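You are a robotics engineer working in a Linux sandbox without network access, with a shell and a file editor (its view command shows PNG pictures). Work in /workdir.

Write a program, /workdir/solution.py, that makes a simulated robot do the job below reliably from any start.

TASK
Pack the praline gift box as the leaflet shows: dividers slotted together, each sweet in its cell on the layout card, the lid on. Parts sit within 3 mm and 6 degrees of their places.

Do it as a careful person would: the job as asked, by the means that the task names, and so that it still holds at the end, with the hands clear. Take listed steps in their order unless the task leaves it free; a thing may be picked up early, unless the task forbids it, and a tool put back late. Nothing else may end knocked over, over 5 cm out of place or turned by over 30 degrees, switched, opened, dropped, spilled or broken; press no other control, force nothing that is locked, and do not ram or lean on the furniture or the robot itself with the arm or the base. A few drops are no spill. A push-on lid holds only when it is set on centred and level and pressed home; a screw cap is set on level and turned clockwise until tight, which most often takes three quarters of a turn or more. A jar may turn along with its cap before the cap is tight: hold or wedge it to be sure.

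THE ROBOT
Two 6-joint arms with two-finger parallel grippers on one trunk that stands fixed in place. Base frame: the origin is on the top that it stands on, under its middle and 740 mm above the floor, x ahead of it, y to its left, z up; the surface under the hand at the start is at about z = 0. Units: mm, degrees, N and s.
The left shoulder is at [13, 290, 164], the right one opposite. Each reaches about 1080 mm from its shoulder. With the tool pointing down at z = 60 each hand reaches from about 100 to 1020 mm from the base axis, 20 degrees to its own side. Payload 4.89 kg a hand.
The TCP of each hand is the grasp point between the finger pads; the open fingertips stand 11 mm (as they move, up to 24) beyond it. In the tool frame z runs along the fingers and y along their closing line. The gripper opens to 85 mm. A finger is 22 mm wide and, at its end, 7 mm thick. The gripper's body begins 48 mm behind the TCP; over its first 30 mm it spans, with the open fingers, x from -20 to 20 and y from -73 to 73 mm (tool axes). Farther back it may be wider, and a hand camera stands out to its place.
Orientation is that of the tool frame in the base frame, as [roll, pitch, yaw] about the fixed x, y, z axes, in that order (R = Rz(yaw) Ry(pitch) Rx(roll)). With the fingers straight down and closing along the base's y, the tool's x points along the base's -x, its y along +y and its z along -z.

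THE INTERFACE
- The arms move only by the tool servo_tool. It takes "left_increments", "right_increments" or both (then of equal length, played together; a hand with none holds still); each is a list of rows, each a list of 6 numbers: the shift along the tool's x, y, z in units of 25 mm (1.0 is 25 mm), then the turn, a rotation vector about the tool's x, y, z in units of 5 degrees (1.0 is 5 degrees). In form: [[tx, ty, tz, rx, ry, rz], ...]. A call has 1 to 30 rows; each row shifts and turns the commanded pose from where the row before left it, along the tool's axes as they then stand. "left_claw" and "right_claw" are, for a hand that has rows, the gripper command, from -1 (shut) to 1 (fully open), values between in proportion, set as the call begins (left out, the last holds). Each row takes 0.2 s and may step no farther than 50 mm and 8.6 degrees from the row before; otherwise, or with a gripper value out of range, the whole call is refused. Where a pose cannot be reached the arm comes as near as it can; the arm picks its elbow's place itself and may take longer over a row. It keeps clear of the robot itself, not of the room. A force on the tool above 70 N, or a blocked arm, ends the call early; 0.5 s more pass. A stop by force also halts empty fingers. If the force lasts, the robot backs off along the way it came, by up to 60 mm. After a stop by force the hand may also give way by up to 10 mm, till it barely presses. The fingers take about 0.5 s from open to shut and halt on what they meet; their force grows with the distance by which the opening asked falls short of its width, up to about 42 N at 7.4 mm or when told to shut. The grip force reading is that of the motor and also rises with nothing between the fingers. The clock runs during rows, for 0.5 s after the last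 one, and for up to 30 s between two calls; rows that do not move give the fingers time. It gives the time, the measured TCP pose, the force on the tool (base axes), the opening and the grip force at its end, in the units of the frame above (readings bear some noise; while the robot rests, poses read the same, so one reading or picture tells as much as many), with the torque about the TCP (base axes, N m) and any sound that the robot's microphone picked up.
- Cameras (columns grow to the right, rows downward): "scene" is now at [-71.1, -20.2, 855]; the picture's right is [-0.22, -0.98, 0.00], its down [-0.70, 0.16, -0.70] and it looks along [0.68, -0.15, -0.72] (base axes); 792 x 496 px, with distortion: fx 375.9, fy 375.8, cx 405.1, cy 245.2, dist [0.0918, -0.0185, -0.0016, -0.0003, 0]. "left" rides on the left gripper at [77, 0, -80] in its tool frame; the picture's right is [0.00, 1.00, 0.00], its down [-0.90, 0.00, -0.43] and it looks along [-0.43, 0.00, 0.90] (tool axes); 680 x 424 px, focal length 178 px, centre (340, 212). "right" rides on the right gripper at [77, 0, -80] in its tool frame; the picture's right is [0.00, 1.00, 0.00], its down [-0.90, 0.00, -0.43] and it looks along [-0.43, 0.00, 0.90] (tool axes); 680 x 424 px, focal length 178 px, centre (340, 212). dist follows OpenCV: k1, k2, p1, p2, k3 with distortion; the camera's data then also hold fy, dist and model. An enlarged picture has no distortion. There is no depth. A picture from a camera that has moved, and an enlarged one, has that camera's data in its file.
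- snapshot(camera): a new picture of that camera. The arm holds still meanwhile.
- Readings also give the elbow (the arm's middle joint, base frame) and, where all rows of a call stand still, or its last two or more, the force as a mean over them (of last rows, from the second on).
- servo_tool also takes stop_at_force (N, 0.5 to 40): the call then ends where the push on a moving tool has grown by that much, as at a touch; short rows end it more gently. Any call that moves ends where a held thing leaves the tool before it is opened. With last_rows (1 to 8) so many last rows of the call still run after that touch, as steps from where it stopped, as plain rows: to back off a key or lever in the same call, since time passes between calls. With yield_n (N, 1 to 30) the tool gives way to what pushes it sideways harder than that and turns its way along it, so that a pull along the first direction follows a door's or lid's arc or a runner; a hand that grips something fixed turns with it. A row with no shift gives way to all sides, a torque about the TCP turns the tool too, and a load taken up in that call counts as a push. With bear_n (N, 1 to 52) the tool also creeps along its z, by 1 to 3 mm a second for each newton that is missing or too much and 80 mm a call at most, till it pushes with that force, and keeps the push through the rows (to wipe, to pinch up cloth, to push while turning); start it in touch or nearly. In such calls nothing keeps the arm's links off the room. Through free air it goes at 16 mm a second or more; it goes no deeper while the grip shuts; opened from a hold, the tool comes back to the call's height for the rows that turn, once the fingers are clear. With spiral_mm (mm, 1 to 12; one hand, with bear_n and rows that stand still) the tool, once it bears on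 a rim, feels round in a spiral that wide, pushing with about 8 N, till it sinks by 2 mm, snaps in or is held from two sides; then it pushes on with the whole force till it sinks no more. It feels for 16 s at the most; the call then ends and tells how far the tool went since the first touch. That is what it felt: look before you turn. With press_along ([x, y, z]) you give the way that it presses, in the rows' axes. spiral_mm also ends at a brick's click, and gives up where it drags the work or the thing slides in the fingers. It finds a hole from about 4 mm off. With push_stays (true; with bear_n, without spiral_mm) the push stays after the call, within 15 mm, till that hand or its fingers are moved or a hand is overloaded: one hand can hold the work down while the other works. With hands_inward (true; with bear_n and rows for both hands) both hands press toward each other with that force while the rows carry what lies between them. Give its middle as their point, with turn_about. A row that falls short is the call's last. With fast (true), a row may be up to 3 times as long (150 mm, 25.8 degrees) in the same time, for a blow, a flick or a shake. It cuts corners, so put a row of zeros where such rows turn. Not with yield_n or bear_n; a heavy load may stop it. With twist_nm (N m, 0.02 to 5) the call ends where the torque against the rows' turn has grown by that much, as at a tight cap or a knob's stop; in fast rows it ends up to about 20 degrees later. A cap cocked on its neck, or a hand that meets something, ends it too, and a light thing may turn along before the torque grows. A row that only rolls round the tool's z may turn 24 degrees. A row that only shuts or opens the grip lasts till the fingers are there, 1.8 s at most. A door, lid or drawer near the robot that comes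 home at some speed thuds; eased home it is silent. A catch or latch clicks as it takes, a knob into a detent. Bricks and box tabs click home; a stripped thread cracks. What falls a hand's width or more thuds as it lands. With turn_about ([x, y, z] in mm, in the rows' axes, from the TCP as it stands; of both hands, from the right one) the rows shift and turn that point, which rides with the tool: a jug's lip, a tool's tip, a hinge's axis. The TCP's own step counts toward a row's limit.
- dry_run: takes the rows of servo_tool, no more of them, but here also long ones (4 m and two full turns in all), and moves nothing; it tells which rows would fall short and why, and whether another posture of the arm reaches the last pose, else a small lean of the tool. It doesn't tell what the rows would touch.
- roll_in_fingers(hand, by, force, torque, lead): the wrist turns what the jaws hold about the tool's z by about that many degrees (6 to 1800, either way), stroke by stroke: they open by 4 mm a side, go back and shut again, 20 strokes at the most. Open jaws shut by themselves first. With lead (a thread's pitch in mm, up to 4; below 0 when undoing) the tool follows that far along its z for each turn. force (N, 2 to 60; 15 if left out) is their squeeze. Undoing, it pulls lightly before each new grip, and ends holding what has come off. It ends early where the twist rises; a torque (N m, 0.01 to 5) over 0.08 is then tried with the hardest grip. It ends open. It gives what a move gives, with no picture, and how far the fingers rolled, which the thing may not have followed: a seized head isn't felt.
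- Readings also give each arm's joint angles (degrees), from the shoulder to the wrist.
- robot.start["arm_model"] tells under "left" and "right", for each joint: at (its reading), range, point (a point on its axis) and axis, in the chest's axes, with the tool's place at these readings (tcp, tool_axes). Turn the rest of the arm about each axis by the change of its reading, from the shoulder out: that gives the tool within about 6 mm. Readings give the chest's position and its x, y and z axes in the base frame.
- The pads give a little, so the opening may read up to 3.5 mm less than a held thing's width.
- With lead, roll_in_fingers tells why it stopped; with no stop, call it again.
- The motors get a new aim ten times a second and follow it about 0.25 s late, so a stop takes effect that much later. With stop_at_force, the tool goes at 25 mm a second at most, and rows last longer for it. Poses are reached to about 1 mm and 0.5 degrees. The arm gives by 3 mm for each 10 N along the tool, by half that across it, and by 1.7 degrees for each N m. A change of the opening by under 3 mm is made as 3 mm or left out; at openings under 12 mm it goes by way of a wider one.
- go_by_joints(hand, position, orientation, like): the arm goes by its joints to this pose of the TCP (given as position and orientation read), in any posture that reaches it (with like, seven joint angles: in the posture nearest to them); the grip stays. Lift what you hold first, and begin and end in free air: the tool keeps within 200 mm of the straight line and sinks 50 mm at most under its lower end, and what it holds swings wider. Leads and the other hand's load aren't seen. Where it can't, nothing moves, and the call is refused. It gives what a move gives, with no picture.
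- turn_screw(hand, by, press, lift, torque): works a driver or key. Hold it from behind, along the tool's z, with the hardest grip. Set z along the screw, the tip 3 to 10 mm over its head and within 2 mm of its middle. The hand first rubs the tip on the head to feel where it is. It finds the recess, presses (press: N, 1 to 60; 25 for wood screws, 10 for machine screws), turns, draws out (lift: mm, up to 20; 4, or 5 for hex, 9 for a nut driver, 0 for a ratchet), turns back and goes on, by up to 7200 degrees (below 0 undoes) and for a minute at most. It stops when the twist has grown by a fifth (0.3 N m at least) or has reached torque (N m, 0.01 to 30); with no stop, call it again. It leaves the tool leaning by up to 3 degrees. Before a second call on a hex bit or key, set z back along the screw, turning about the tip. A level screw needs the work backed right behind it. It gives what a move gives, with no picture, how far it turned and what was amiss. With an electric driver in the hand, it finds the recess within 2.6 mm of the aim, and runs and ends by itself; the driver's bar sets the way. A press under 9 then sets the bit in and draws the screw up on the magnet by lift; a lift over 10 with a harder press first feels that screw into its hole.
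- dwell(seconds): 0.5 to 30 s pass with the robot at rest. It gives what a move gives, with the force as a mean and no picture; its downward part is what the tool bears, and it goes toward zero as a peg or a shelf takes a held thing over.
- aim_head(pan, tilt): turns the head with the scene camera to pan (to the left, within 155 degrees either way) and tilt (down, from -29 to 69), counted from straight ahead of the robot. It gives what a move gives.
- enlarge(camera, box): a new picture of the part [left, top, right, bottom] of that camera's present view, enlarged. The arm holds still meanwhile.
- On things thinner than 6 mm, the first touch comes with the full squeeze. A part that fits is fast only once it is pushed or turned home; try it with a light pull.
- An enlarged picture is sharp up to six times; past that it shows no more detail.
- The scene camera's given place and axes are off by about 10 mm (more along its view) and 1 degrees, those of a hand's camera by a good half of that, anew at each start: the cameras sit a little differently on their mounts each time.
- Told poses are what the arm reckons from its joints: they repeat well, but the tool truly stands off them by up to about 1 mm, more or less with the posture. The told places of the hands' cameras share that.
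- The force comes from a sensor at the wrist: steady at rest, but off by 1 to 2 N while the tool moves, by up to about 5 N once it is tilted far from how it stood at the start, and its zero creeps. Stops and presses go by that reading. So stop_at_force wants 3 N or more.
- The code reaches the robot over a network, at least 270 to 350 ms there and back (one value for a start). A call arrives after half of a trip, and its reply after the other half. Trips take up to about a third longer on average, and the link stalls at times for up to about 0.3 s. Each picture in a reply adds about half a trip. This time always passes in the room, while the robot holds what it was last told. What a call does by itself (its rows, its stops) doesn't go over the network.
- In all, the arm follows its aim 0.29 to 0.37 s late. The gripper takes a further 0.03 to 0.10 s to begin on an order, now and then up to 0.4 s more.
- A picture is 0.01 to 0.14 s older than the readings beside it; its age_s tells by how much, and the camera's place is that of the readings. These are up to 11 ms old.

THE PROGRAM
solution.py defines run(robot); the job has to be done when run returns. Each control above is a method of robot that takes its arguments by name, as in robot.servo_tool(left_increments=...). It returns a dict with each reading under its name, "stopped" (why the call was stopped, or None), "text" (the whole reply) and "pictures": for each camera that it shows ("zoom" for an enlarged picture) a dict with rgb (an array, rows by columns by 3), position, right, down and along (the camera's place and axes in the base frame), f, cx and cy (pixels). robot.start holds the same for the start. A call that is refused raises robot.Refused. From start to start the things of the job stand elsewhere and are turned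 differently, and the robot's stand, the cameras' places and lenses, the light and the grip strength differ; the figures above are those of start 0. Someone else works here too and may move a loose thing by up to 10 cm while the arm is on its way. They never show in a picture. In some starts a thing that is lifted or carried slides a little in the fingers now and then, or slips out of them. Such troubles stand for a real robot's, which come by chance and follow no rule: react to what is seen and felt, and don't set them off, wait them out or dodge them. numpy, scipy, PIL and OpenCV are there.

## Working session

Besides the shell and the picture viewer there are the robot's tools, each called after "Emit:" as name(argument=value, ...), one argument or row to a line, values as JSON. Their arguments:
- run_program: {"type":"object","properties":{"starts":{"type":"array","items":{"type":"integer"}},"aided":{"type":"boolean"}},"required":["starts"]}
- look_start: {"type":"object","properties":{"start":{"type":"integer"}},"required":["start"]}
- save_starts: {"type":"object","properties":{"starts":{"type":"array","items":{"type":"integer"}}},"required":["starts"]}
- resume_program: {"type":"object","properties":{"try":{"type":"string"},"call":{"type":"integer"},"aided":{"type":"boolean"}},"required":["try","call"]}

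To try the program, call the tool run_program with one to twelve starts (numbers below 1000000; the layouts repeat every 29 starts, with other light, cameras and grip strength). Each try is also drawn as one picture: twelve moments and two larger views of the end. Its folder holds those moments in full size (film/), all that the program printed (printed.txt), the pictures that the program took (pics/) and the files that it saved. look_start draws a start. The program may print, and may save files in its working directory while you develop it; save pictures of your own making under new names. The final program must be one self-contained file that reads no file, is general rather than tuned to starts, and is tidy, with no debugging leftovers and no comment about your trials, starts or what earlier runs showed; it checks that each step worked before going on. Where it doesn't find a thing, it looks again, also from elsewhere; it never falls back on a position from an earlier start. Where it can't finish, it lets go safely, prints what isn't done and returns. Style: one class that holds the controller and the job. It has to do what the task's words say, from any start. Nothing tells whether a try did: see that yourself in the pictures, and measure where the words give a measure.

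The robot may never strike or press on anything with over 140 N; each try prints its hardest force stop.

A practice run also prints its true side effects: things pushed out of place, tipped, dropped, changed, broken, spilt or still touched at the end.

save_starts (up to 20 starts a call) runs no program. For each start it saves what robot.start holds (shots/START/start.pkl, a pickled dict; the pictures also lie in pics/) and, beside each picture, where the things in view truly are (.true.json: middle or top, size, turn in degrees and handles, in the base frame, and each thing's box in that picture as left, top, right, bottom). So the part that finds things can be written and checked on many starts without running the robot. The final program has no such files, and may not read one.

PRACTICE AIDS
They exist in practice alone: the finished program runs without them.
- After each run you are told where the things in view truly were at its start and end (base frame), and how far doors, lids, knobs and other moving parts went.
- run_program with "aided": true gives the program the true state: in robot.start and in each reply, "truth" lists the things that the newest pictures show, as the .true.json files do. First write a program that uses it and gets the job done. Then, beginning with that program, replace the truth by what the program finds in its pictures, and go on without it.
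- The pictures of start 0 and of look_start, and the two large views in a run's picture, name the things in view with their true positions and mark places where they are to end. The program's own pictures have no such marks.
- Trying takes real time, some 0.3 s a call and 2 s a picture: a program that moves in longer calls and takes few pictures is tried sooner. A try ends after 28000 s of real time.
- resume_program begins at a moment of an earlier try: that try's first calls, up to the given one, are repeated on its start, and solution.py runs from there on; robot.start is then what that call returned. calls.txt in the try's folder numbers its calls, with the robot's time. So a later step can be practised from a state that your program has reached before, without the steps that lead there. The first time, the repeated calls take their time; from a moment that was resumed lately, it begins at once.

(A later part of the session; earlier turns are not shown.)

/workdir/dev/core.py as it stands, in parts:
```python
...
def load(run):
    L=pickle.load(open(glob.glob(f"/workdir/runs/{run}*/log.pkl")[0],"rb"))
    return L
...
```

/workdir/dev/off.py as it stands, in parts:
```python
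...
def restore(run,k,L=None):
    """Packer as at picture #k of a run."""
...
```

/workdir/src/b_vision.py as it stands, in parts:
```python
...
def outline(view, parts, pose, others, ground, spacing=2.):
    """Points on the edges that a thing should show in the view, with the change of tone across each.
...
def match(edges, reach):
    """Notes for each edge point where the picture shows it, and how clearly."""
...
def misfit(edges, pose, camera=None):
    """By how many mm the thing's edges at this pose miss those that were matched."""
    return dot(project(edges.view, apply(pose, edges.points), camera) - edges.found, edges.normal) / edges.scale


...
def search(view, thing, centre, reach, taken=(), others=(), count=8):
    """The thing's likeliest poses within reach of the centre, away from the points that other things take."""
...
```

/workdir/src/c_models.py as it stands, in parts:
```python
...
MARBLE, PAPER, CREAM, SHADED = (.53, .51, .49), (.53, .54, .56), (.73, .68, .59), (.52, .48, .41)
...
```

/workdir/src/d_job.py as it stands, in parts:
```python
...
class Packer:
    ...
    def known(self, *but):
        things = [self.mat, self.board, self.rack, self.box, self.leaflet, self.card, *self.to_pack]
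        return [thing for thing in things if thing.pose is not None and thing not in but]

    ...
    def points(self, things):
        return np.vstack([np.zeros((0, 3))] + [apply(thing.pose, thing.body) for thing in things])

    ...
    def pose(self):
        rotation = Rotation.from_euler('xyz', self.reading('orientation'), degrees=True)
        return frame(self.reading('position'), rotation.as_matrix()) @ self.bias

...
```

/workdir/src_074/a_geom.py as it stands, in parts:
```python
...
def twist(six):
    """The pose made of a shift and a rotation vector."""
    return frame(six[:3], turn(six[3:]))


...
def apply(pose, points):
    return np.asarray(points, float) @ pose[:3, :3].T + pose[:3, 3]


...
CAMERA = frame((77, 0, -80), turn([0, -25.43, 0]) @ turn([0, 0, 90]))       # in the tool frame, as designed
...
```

View /workdir/dev/a.png

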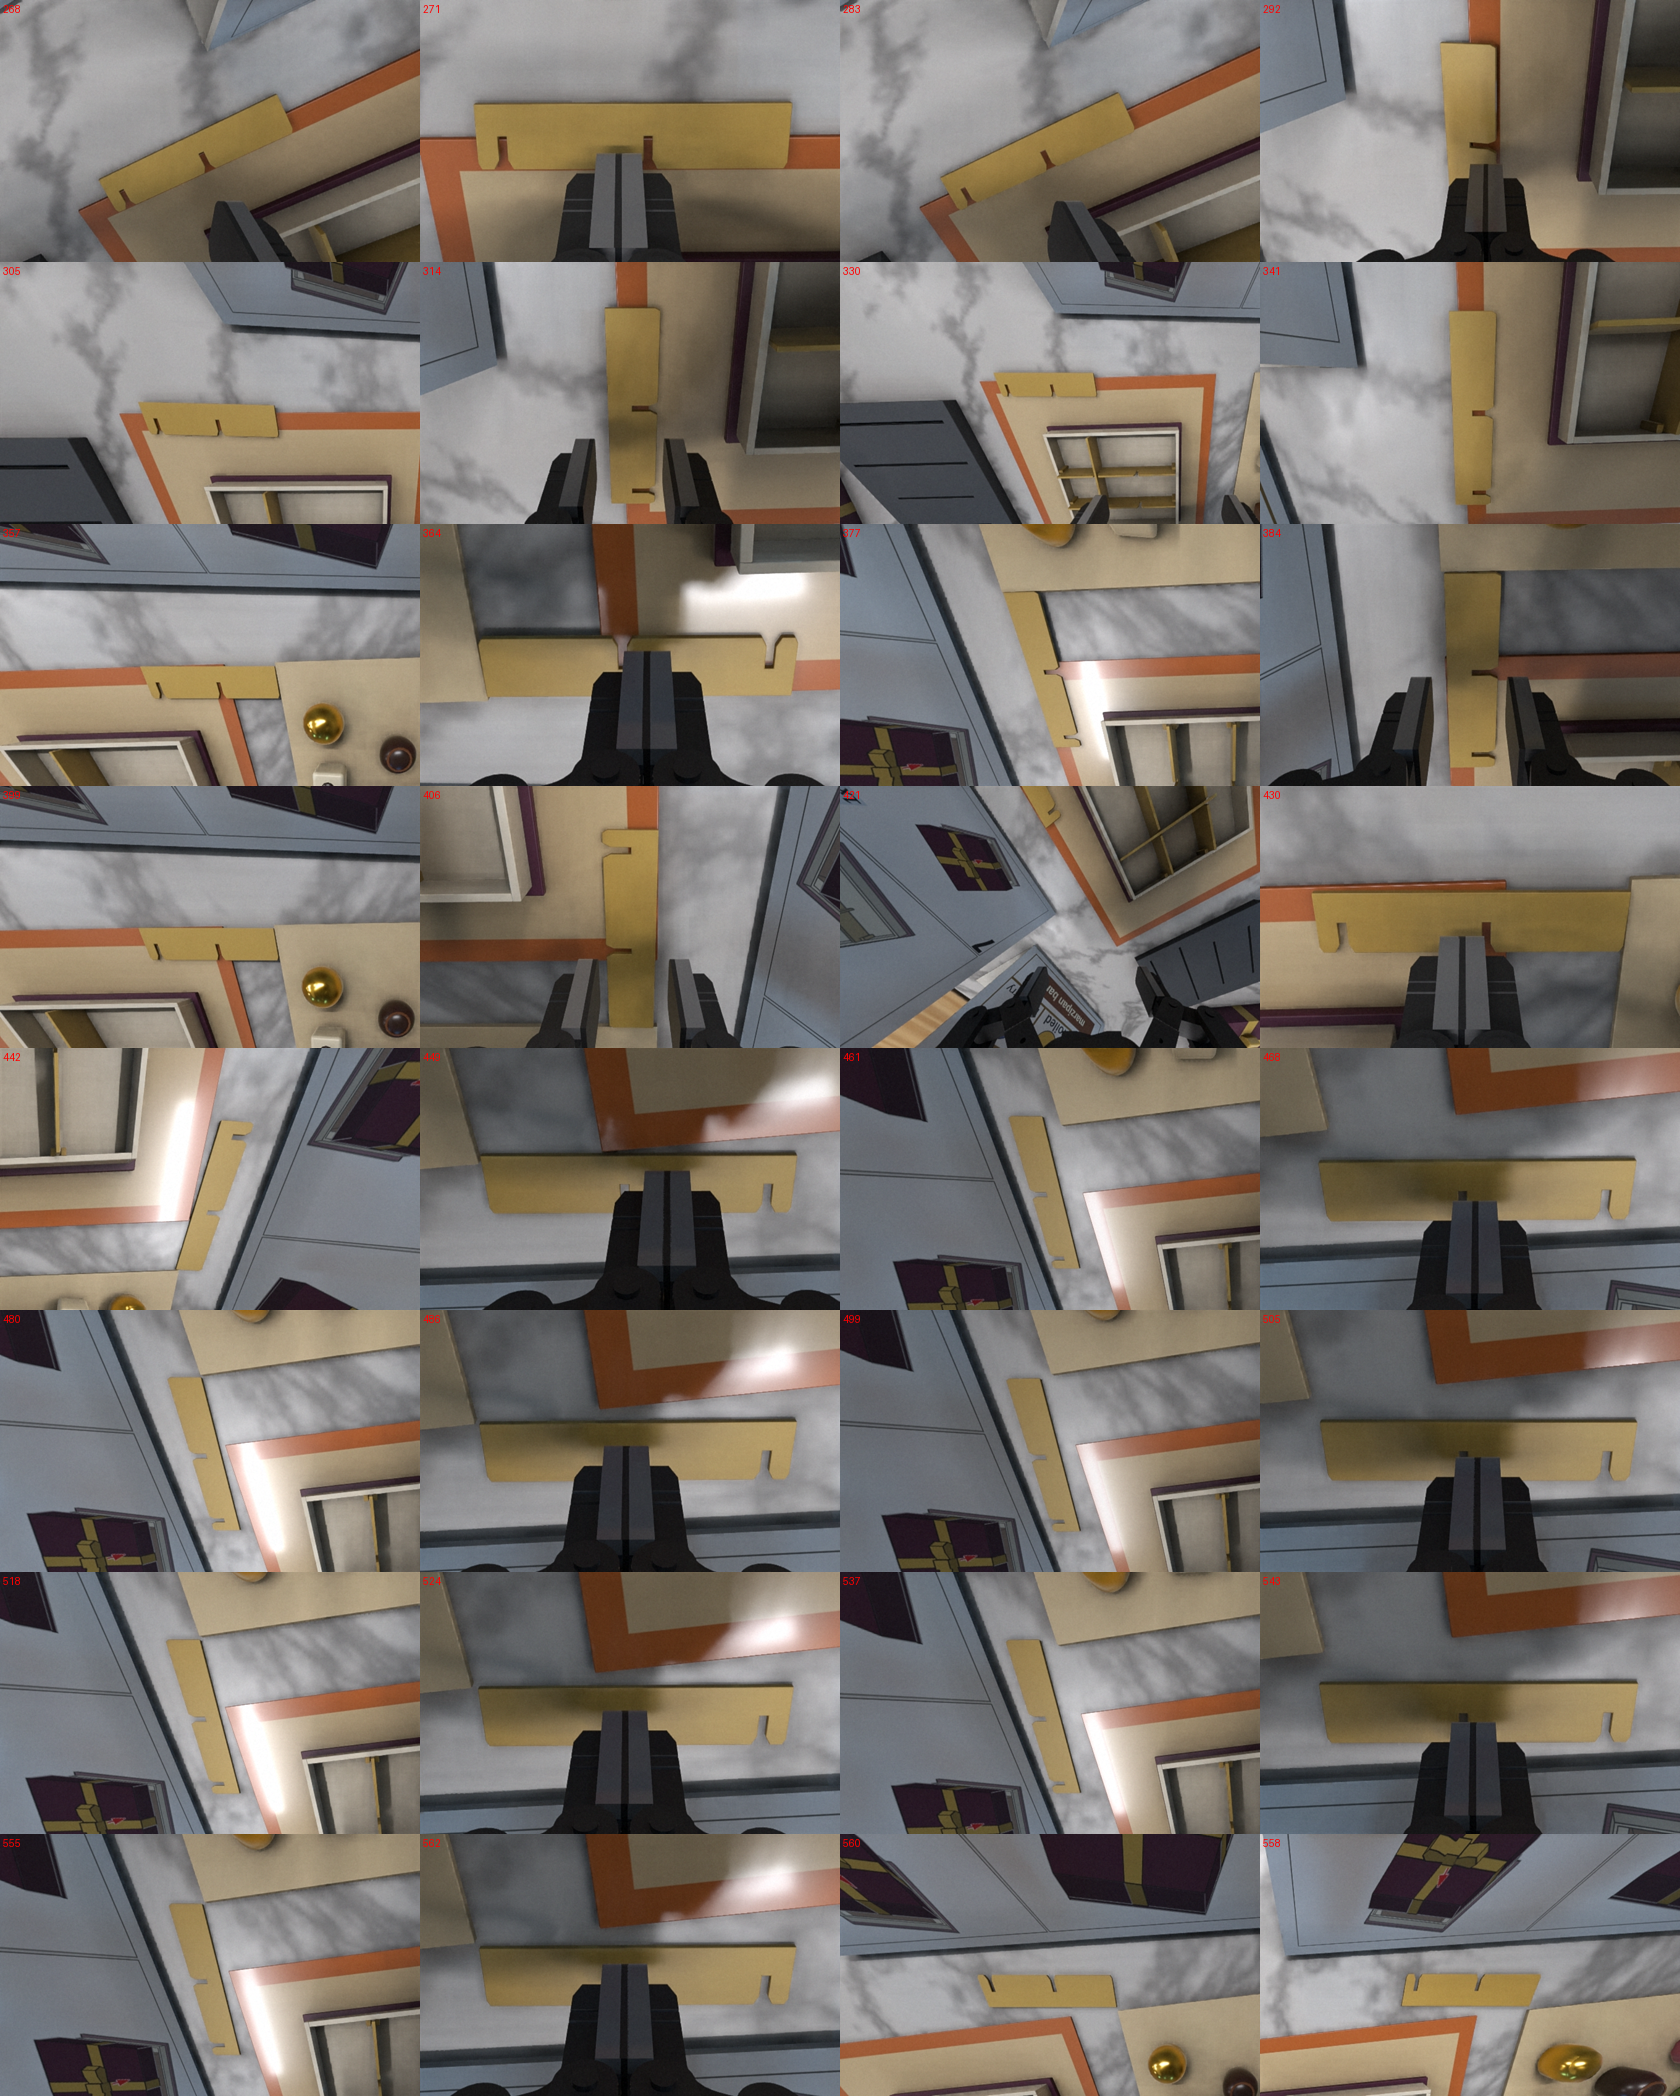

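```bash
cd /workdir/dev; cat > z21.py <<'E'
from off import *
import re
part=int(sys.argv[1])
runs=[d.split('/')[-2] for d in sorted(glob.glob('/workdir/runs/0[5-7]*/log.pkl'))]
runs=[r for r in runs if int(r[:3]) in (52,53,54,69,71,72,73) and r!='052_start111']
out=[]
for run in runs[part::2]:
    L=load(run); tr=open(f'/workdir/runs/{run}/trace.txt').read().split('\n')
    for k,l in enumerate(L[:-1]):
        if l['tag']!='align' or 'divider' not in l['cur']: continue
        lows=[re.search(r'lower ([\d.]+) -> ([\d.-]+)',t) for t in tr if f' #{k+1}] lower' in t]
        if not lows or not any(f' #{k+1}] set_down' in t for t in tr): continue
        p,v,_=restore(run,k+1,L); th=p.held; T=v.told@inv(CAMERA); pose=T@th.in_hand
        others=[(t.looks,t.pose) for t in p.known(th)]
        e=outline(v,th.parts,pose,others,CREAM,.5); half=61.5 if 'long' in th.name else 45
        s=np.sign(apply(inv(pose),v.pose[:3,3])[0]); res=[]
        e=match(e,1.5); m=misfit(e,pose); d=(misfit(e,pose@twist(.01*X))-m)/.01
        for z in (0,20):
            sel=(abs(e.points[:,0]-s*half)<.01)&(abs(e.points[:,2]-z)<.1)&(abs(d)>.3)&(e.weight>.3)
            res.append(np.median(-m[sel]/d[sel]) if sel.any() else np.nan)
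        left=float(lows[0][1])-3-float(lows[0][2]); g=inv(th.in_hand)
        out.append((run,k,th.name,g[0,3],s,np.degrees(np.arcsin(g[0,2])),*res,left))
pickle.dump(out,open(f'/tmp/z21_{part}.pkl','wb'))
E
export OMP_NUM_THREADS=1 OPENBLAS_NUM_THREADS=1; time (timeout 550 python3 z21.py 0 & timeout 550 python3 z21.py 1; wait); python3 - <<'E'
import pickle,numpy as np
np.set_printoptions(precision=2,suppress=True,linewidth=200)
R=pickle.load(open('/tmp/z21_0.pkl','rb'))+pickle.load(open('/tmp/z21_1.pkl','rb'))
G={}
for r in R: G.setdefault((r[2][:5],int(round(r[3]/10)*10),r[4]),[]).append(r[6:])
for k,a in sorted(G.items()):
    a=np.array(a); print(k,len(a),'bottom',np.nanpercentile(a[:,0],[10,50,90]),'top',np.nanpercentile(a[:,1],[10,50,90]),'stuck',(a[:,2]>3).sum())
for r in R:
    if r[8]>3: print(r[:3],np.array(r[3:]))
E
```

```text
('long ', 0, np.float64(-1.0)) 27 bottom [-1.56 -1.15  0.18] top [-1.05  0.15  0.51] stuck 2
('long ', 0, np.float64(1.0)) 89 bottom [-0.53  1.19  1.63] top [-0.56 -0.19  1.22] stuck 5
('short', -20, np.float64(-1.0)) 10 bottom [nan nan nan] top [-0.89  0.05  0.4 ] stuck 5
('short', -20, np.float64(1.0)) 55 bottom [-0.32  0.96  1.63] top [-0.12  0.39  1.69] stuck 24
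('short', 20, np.float64(1.0)) 6 bottom [-1.33 -1.3  -1.24] top [-0.18  0.01  0.09] stuck 2
('short', 30, np.float64(-1.0)) 17 bottom [0.12 0.5  0.93] top [-0.9   0.07  0.38] stuck 4
('short', 30, np.float64(1.0)) 57 bottom [-1.61 -1.1  -0.57] top [-0.4   0.17  0.56] stuck 24
('053_start116', 72, 'short divider') [-16.1    1.     0.23   1.51  -0.9    6.6 ]
('053_start119', 98, 'short divider') [-17.26  -1.    -0.01    nan   0.32   7.  ]
('053_start134', 67, 'short divider') [26.12  1.   -0.01 -1.15  0.44  6.3 ]
('054_start130', 65, 'short divider') [25.07  1.    0.24 -1.59   nan  6.1 ]
('054_start142', 58, 'short divider') [-16.58   1.    -0.26   0.99   1.68   6.1 ]
('054_start145', 44, 'long divider') [ 0.24  1.    0.3   1.46 -0.29 15.4 ]
('054_start145', 66, 'short divider') [-16.87   1.    -0.08  -0.23   0.37   6.6 ]
('054_start163', 64, 'short divider') [25.55  1.   -0.04 -1.63 -0.28  6.9 ]
('054_start163', 66, 'short divider') [25.55  1.   -0.04 -1.57 -0.31  6.5 ]
('069_start202', 54, 'long divider') [-0.08  1.   -0.06  0.76 -0.13 11.8 ]
('069_start202', 56, 'long divider') [-0.08  1.   -0.06  1.2  -0.15 12.4 ]
('069_start204', 61, 'short divider') [-17.24   1.    -0.07   0.09   0.26   6.7 ]
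('069_start204', 63, 'short divider') [-17.24   1.    -0.07   0.12   0.39   7.7 ]
('069_start204', 64, 'short divider') [-17.24   1.    -0.07   1.27   0.05   6.9 ]
('069_start204', 70, 'short divider') [-16.43   1.     0.1    0.18   0.52   7.  ]
('069_start206', 58, 'short divider') [25.76 -1.   -0.08 -0.03  0.13  5.9 ]
('069_start206', 66, 'short divider') [-16.99  -1.     0.37    nan  -1.64   7.3 ]
('069_start208', 56, 'short divider') [ 28.69  -1.   -10.02    nan  -0.04   7.4 ]
('069_start208', 70, 'short divider') [-15.94  -1.    -0.28    nan    nan   6.7 ]
('069_start208', 77, 'short divider') [-16.69   1.     0.14   1.08   1.49   6.2 ]
('072_start226', 62, 'short divider') [-16.36   1.    -0.22   1.68   0.53   5.8 ]
('072_start231', 50, 'long divider') [0.33 1.   0.31 0.4  0.5  3.2 ]
('072_start231', 52, 'long divider') [0.33 1.   0.31 1.74 0.46 3.5 ]
('072_start231', 69, 'short divider') [29.56  1.   -9.99 -0.93 -0.72  3.3 ]
('073_start222', 64, 'short divider') [ 29.55   1.   -10.03  -1.3    0.27   5.9 ]
('073_start222', 71, 'short divider') [25.    1.    0.15 -1.3    nan  6.8 ]
('073_start230', 63, 'short divider') [ 29.36  -1.   -10.04    nan   0.13   7.2 ]
('073_start230', 68, 'short divider') [-17.28   1.    -0.01  -0.3   -0.26   6.9 ]
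('073_start230', 70, 'short divider') [-17.28   1.    -0.01  -0.44   0.77   7.6 ]
('073_start234', 56, 'short divider') [-16.89   1.    -0.09  -0.07   0.42   6.8 ]
('073_start234', 59, 'short divider') [-16.89   1.    -0.09   1.18  -0.07   6.4 ]
('073_start234', 60, 'short divider') [-16.89   1.    -0.09   1.63   0.2    6.7 ]
('073_start236', 58, 'short divider') [-16.37   1.     0.07   0.89   0.21   5.7 ]
('073_start238', 69, 'short divider') [25.3   1.    0.28 -1.43 -0.37  6.4 ]
('073_start238', 70, 'short divider') [25.3   1.    0.28 -1.58   nan  6.  ]
('052_start115', 84, 'short divider') [29.63  1.   -9.98 -0.37 -0.16 13.6 ]
('052_start115', 86, 'short divider') [29.63  1.   -9.98 -0.37 -0.22  4.4 ]
('052_start56', 59, 'short divider') [25.29  1.    0.08 -1.59 -0.42  6.1 ]
('053_start117', 87, 'short divider') [-16.37   1.     0.06   1.56   1.7    6.  ]
('053_start133', 58, 'short divider') [29.35  1.   -9.67 -0.99  0.39  6.  ]
('054_start111', 50, 'long divider') [ 0.   -1.   -0.27 -1.3  -0.46 11.8 ]
('054_start111', 52, 'long divider') [ 0.   -1.   -0.27 -1.28 -0.48 11.  ]
('054_start141', 59, 'short divider') [ 33.68   1.   -20.35  -1.14   0.08   6.6 ]
('054_start141', 69, 'short divider') [29.03  1.   -9.87 -0.69 -0.73 11.3 ]
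('054_start141', 70, 'short divider') [29.03  1.   -9.87 -0.64 -0.81  9.2 ]
('054_start144', 60, 'short divider') [30.22  1.   -9.87 -1.45  0.09  7.4 ]
('054_start144', 67, 'short divider') [ 29.82   1.   -10.1   -1.07   0.65   5.2 ]
('054_start144', 82, 'short divider') [-16.58   1.    -0.13   0.03   1.11   6.5 ]
('054_start148', 57, 'short divider') [-16.66  -1.     0.06    nan    nan   6.3 ]
('054_start148', 66, 'short divider') [26.65 -1.    0.13  1.1  -0.76  8.4 ]
('069_start200', 64, 'short divider') [25.4   1.   -0.1  -0.49   nan  3.8 ]
('069_start207', 69, 'short divider') [-16.08   1.    -0.13  -0.38   1.71   7.  ]
('069_start207', 71, 'short divider') [-16.08   1.    -0.13   1.43   1.72   7.2 ]
('069_start207', 73, 'short divider') [-16.08   1.    -0.13   1.76   1.76   7.6 ]
('069_start207', 83, 'short divider') [-17.51   1.     0.05   1.36  -0.16   6.1 ]
('069_start209', 57, 'short divider') [ 30.6    1.   -10.14  -0.86   0.63   6.7 ]
('072_start225', 57, 'short divider') [29.41  1.   -9.94 -1.86  0.13  7.2 ]
('072_start225', 58, 'short divider') [29.41  1.   -9.94 -1.85  0.04  6.4 ]
('072_start225', 60, 'short divider') [29.41  1.   -9.94 -1.86  0.13  7.1 ]
('072_start225', 78, 'short divider') [24.76  1.   -0.22 -1.23   nan  7.  ]
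('072_start227', 58, 'short divider') [25.15  1.    0.26 -0.51   nan 12.1 ]
('072_start227', 59, 'short divider') [25.15  1.    0.26 -0.51   nan  6.1 ]
('072_start232', 58, 'short divider') [-16.68   1.    -0.2    0.01   1.56   6.5 ]
('072_start232', 60, 'short divider') [-16.68   1.    -0.2    1.28   1.6   13.7 ]
('072_start232', 69, 'short divider') [-16.68   1.    -0.09   1.45   0.87   6.9 ]
('073_start235', 64, 'short divider') [-17.25  -1.     0.1     nan  -0.14   7.7 ]
real	1m0.108s
user	1m56.720s
sys	0m1.729s
numpy/lib/_nanfunctions_impl.py:1406: RuntimeWarning: All-NaN slice encountered
  return _nanquantile_unchecked(
```

```bash
cd /workdir; cmp solution.py final_v5.py && echo same; wc -l solution.py src/*.py
```

```text
same
  1946 solution.py
   206 src/a_geom.py
   142 src/b_fallen.py
   394 src/b_vision.py
   229 src/c_models.py
   975 src/d_job.py
   138 src/z_dev.py
  4030 total
```

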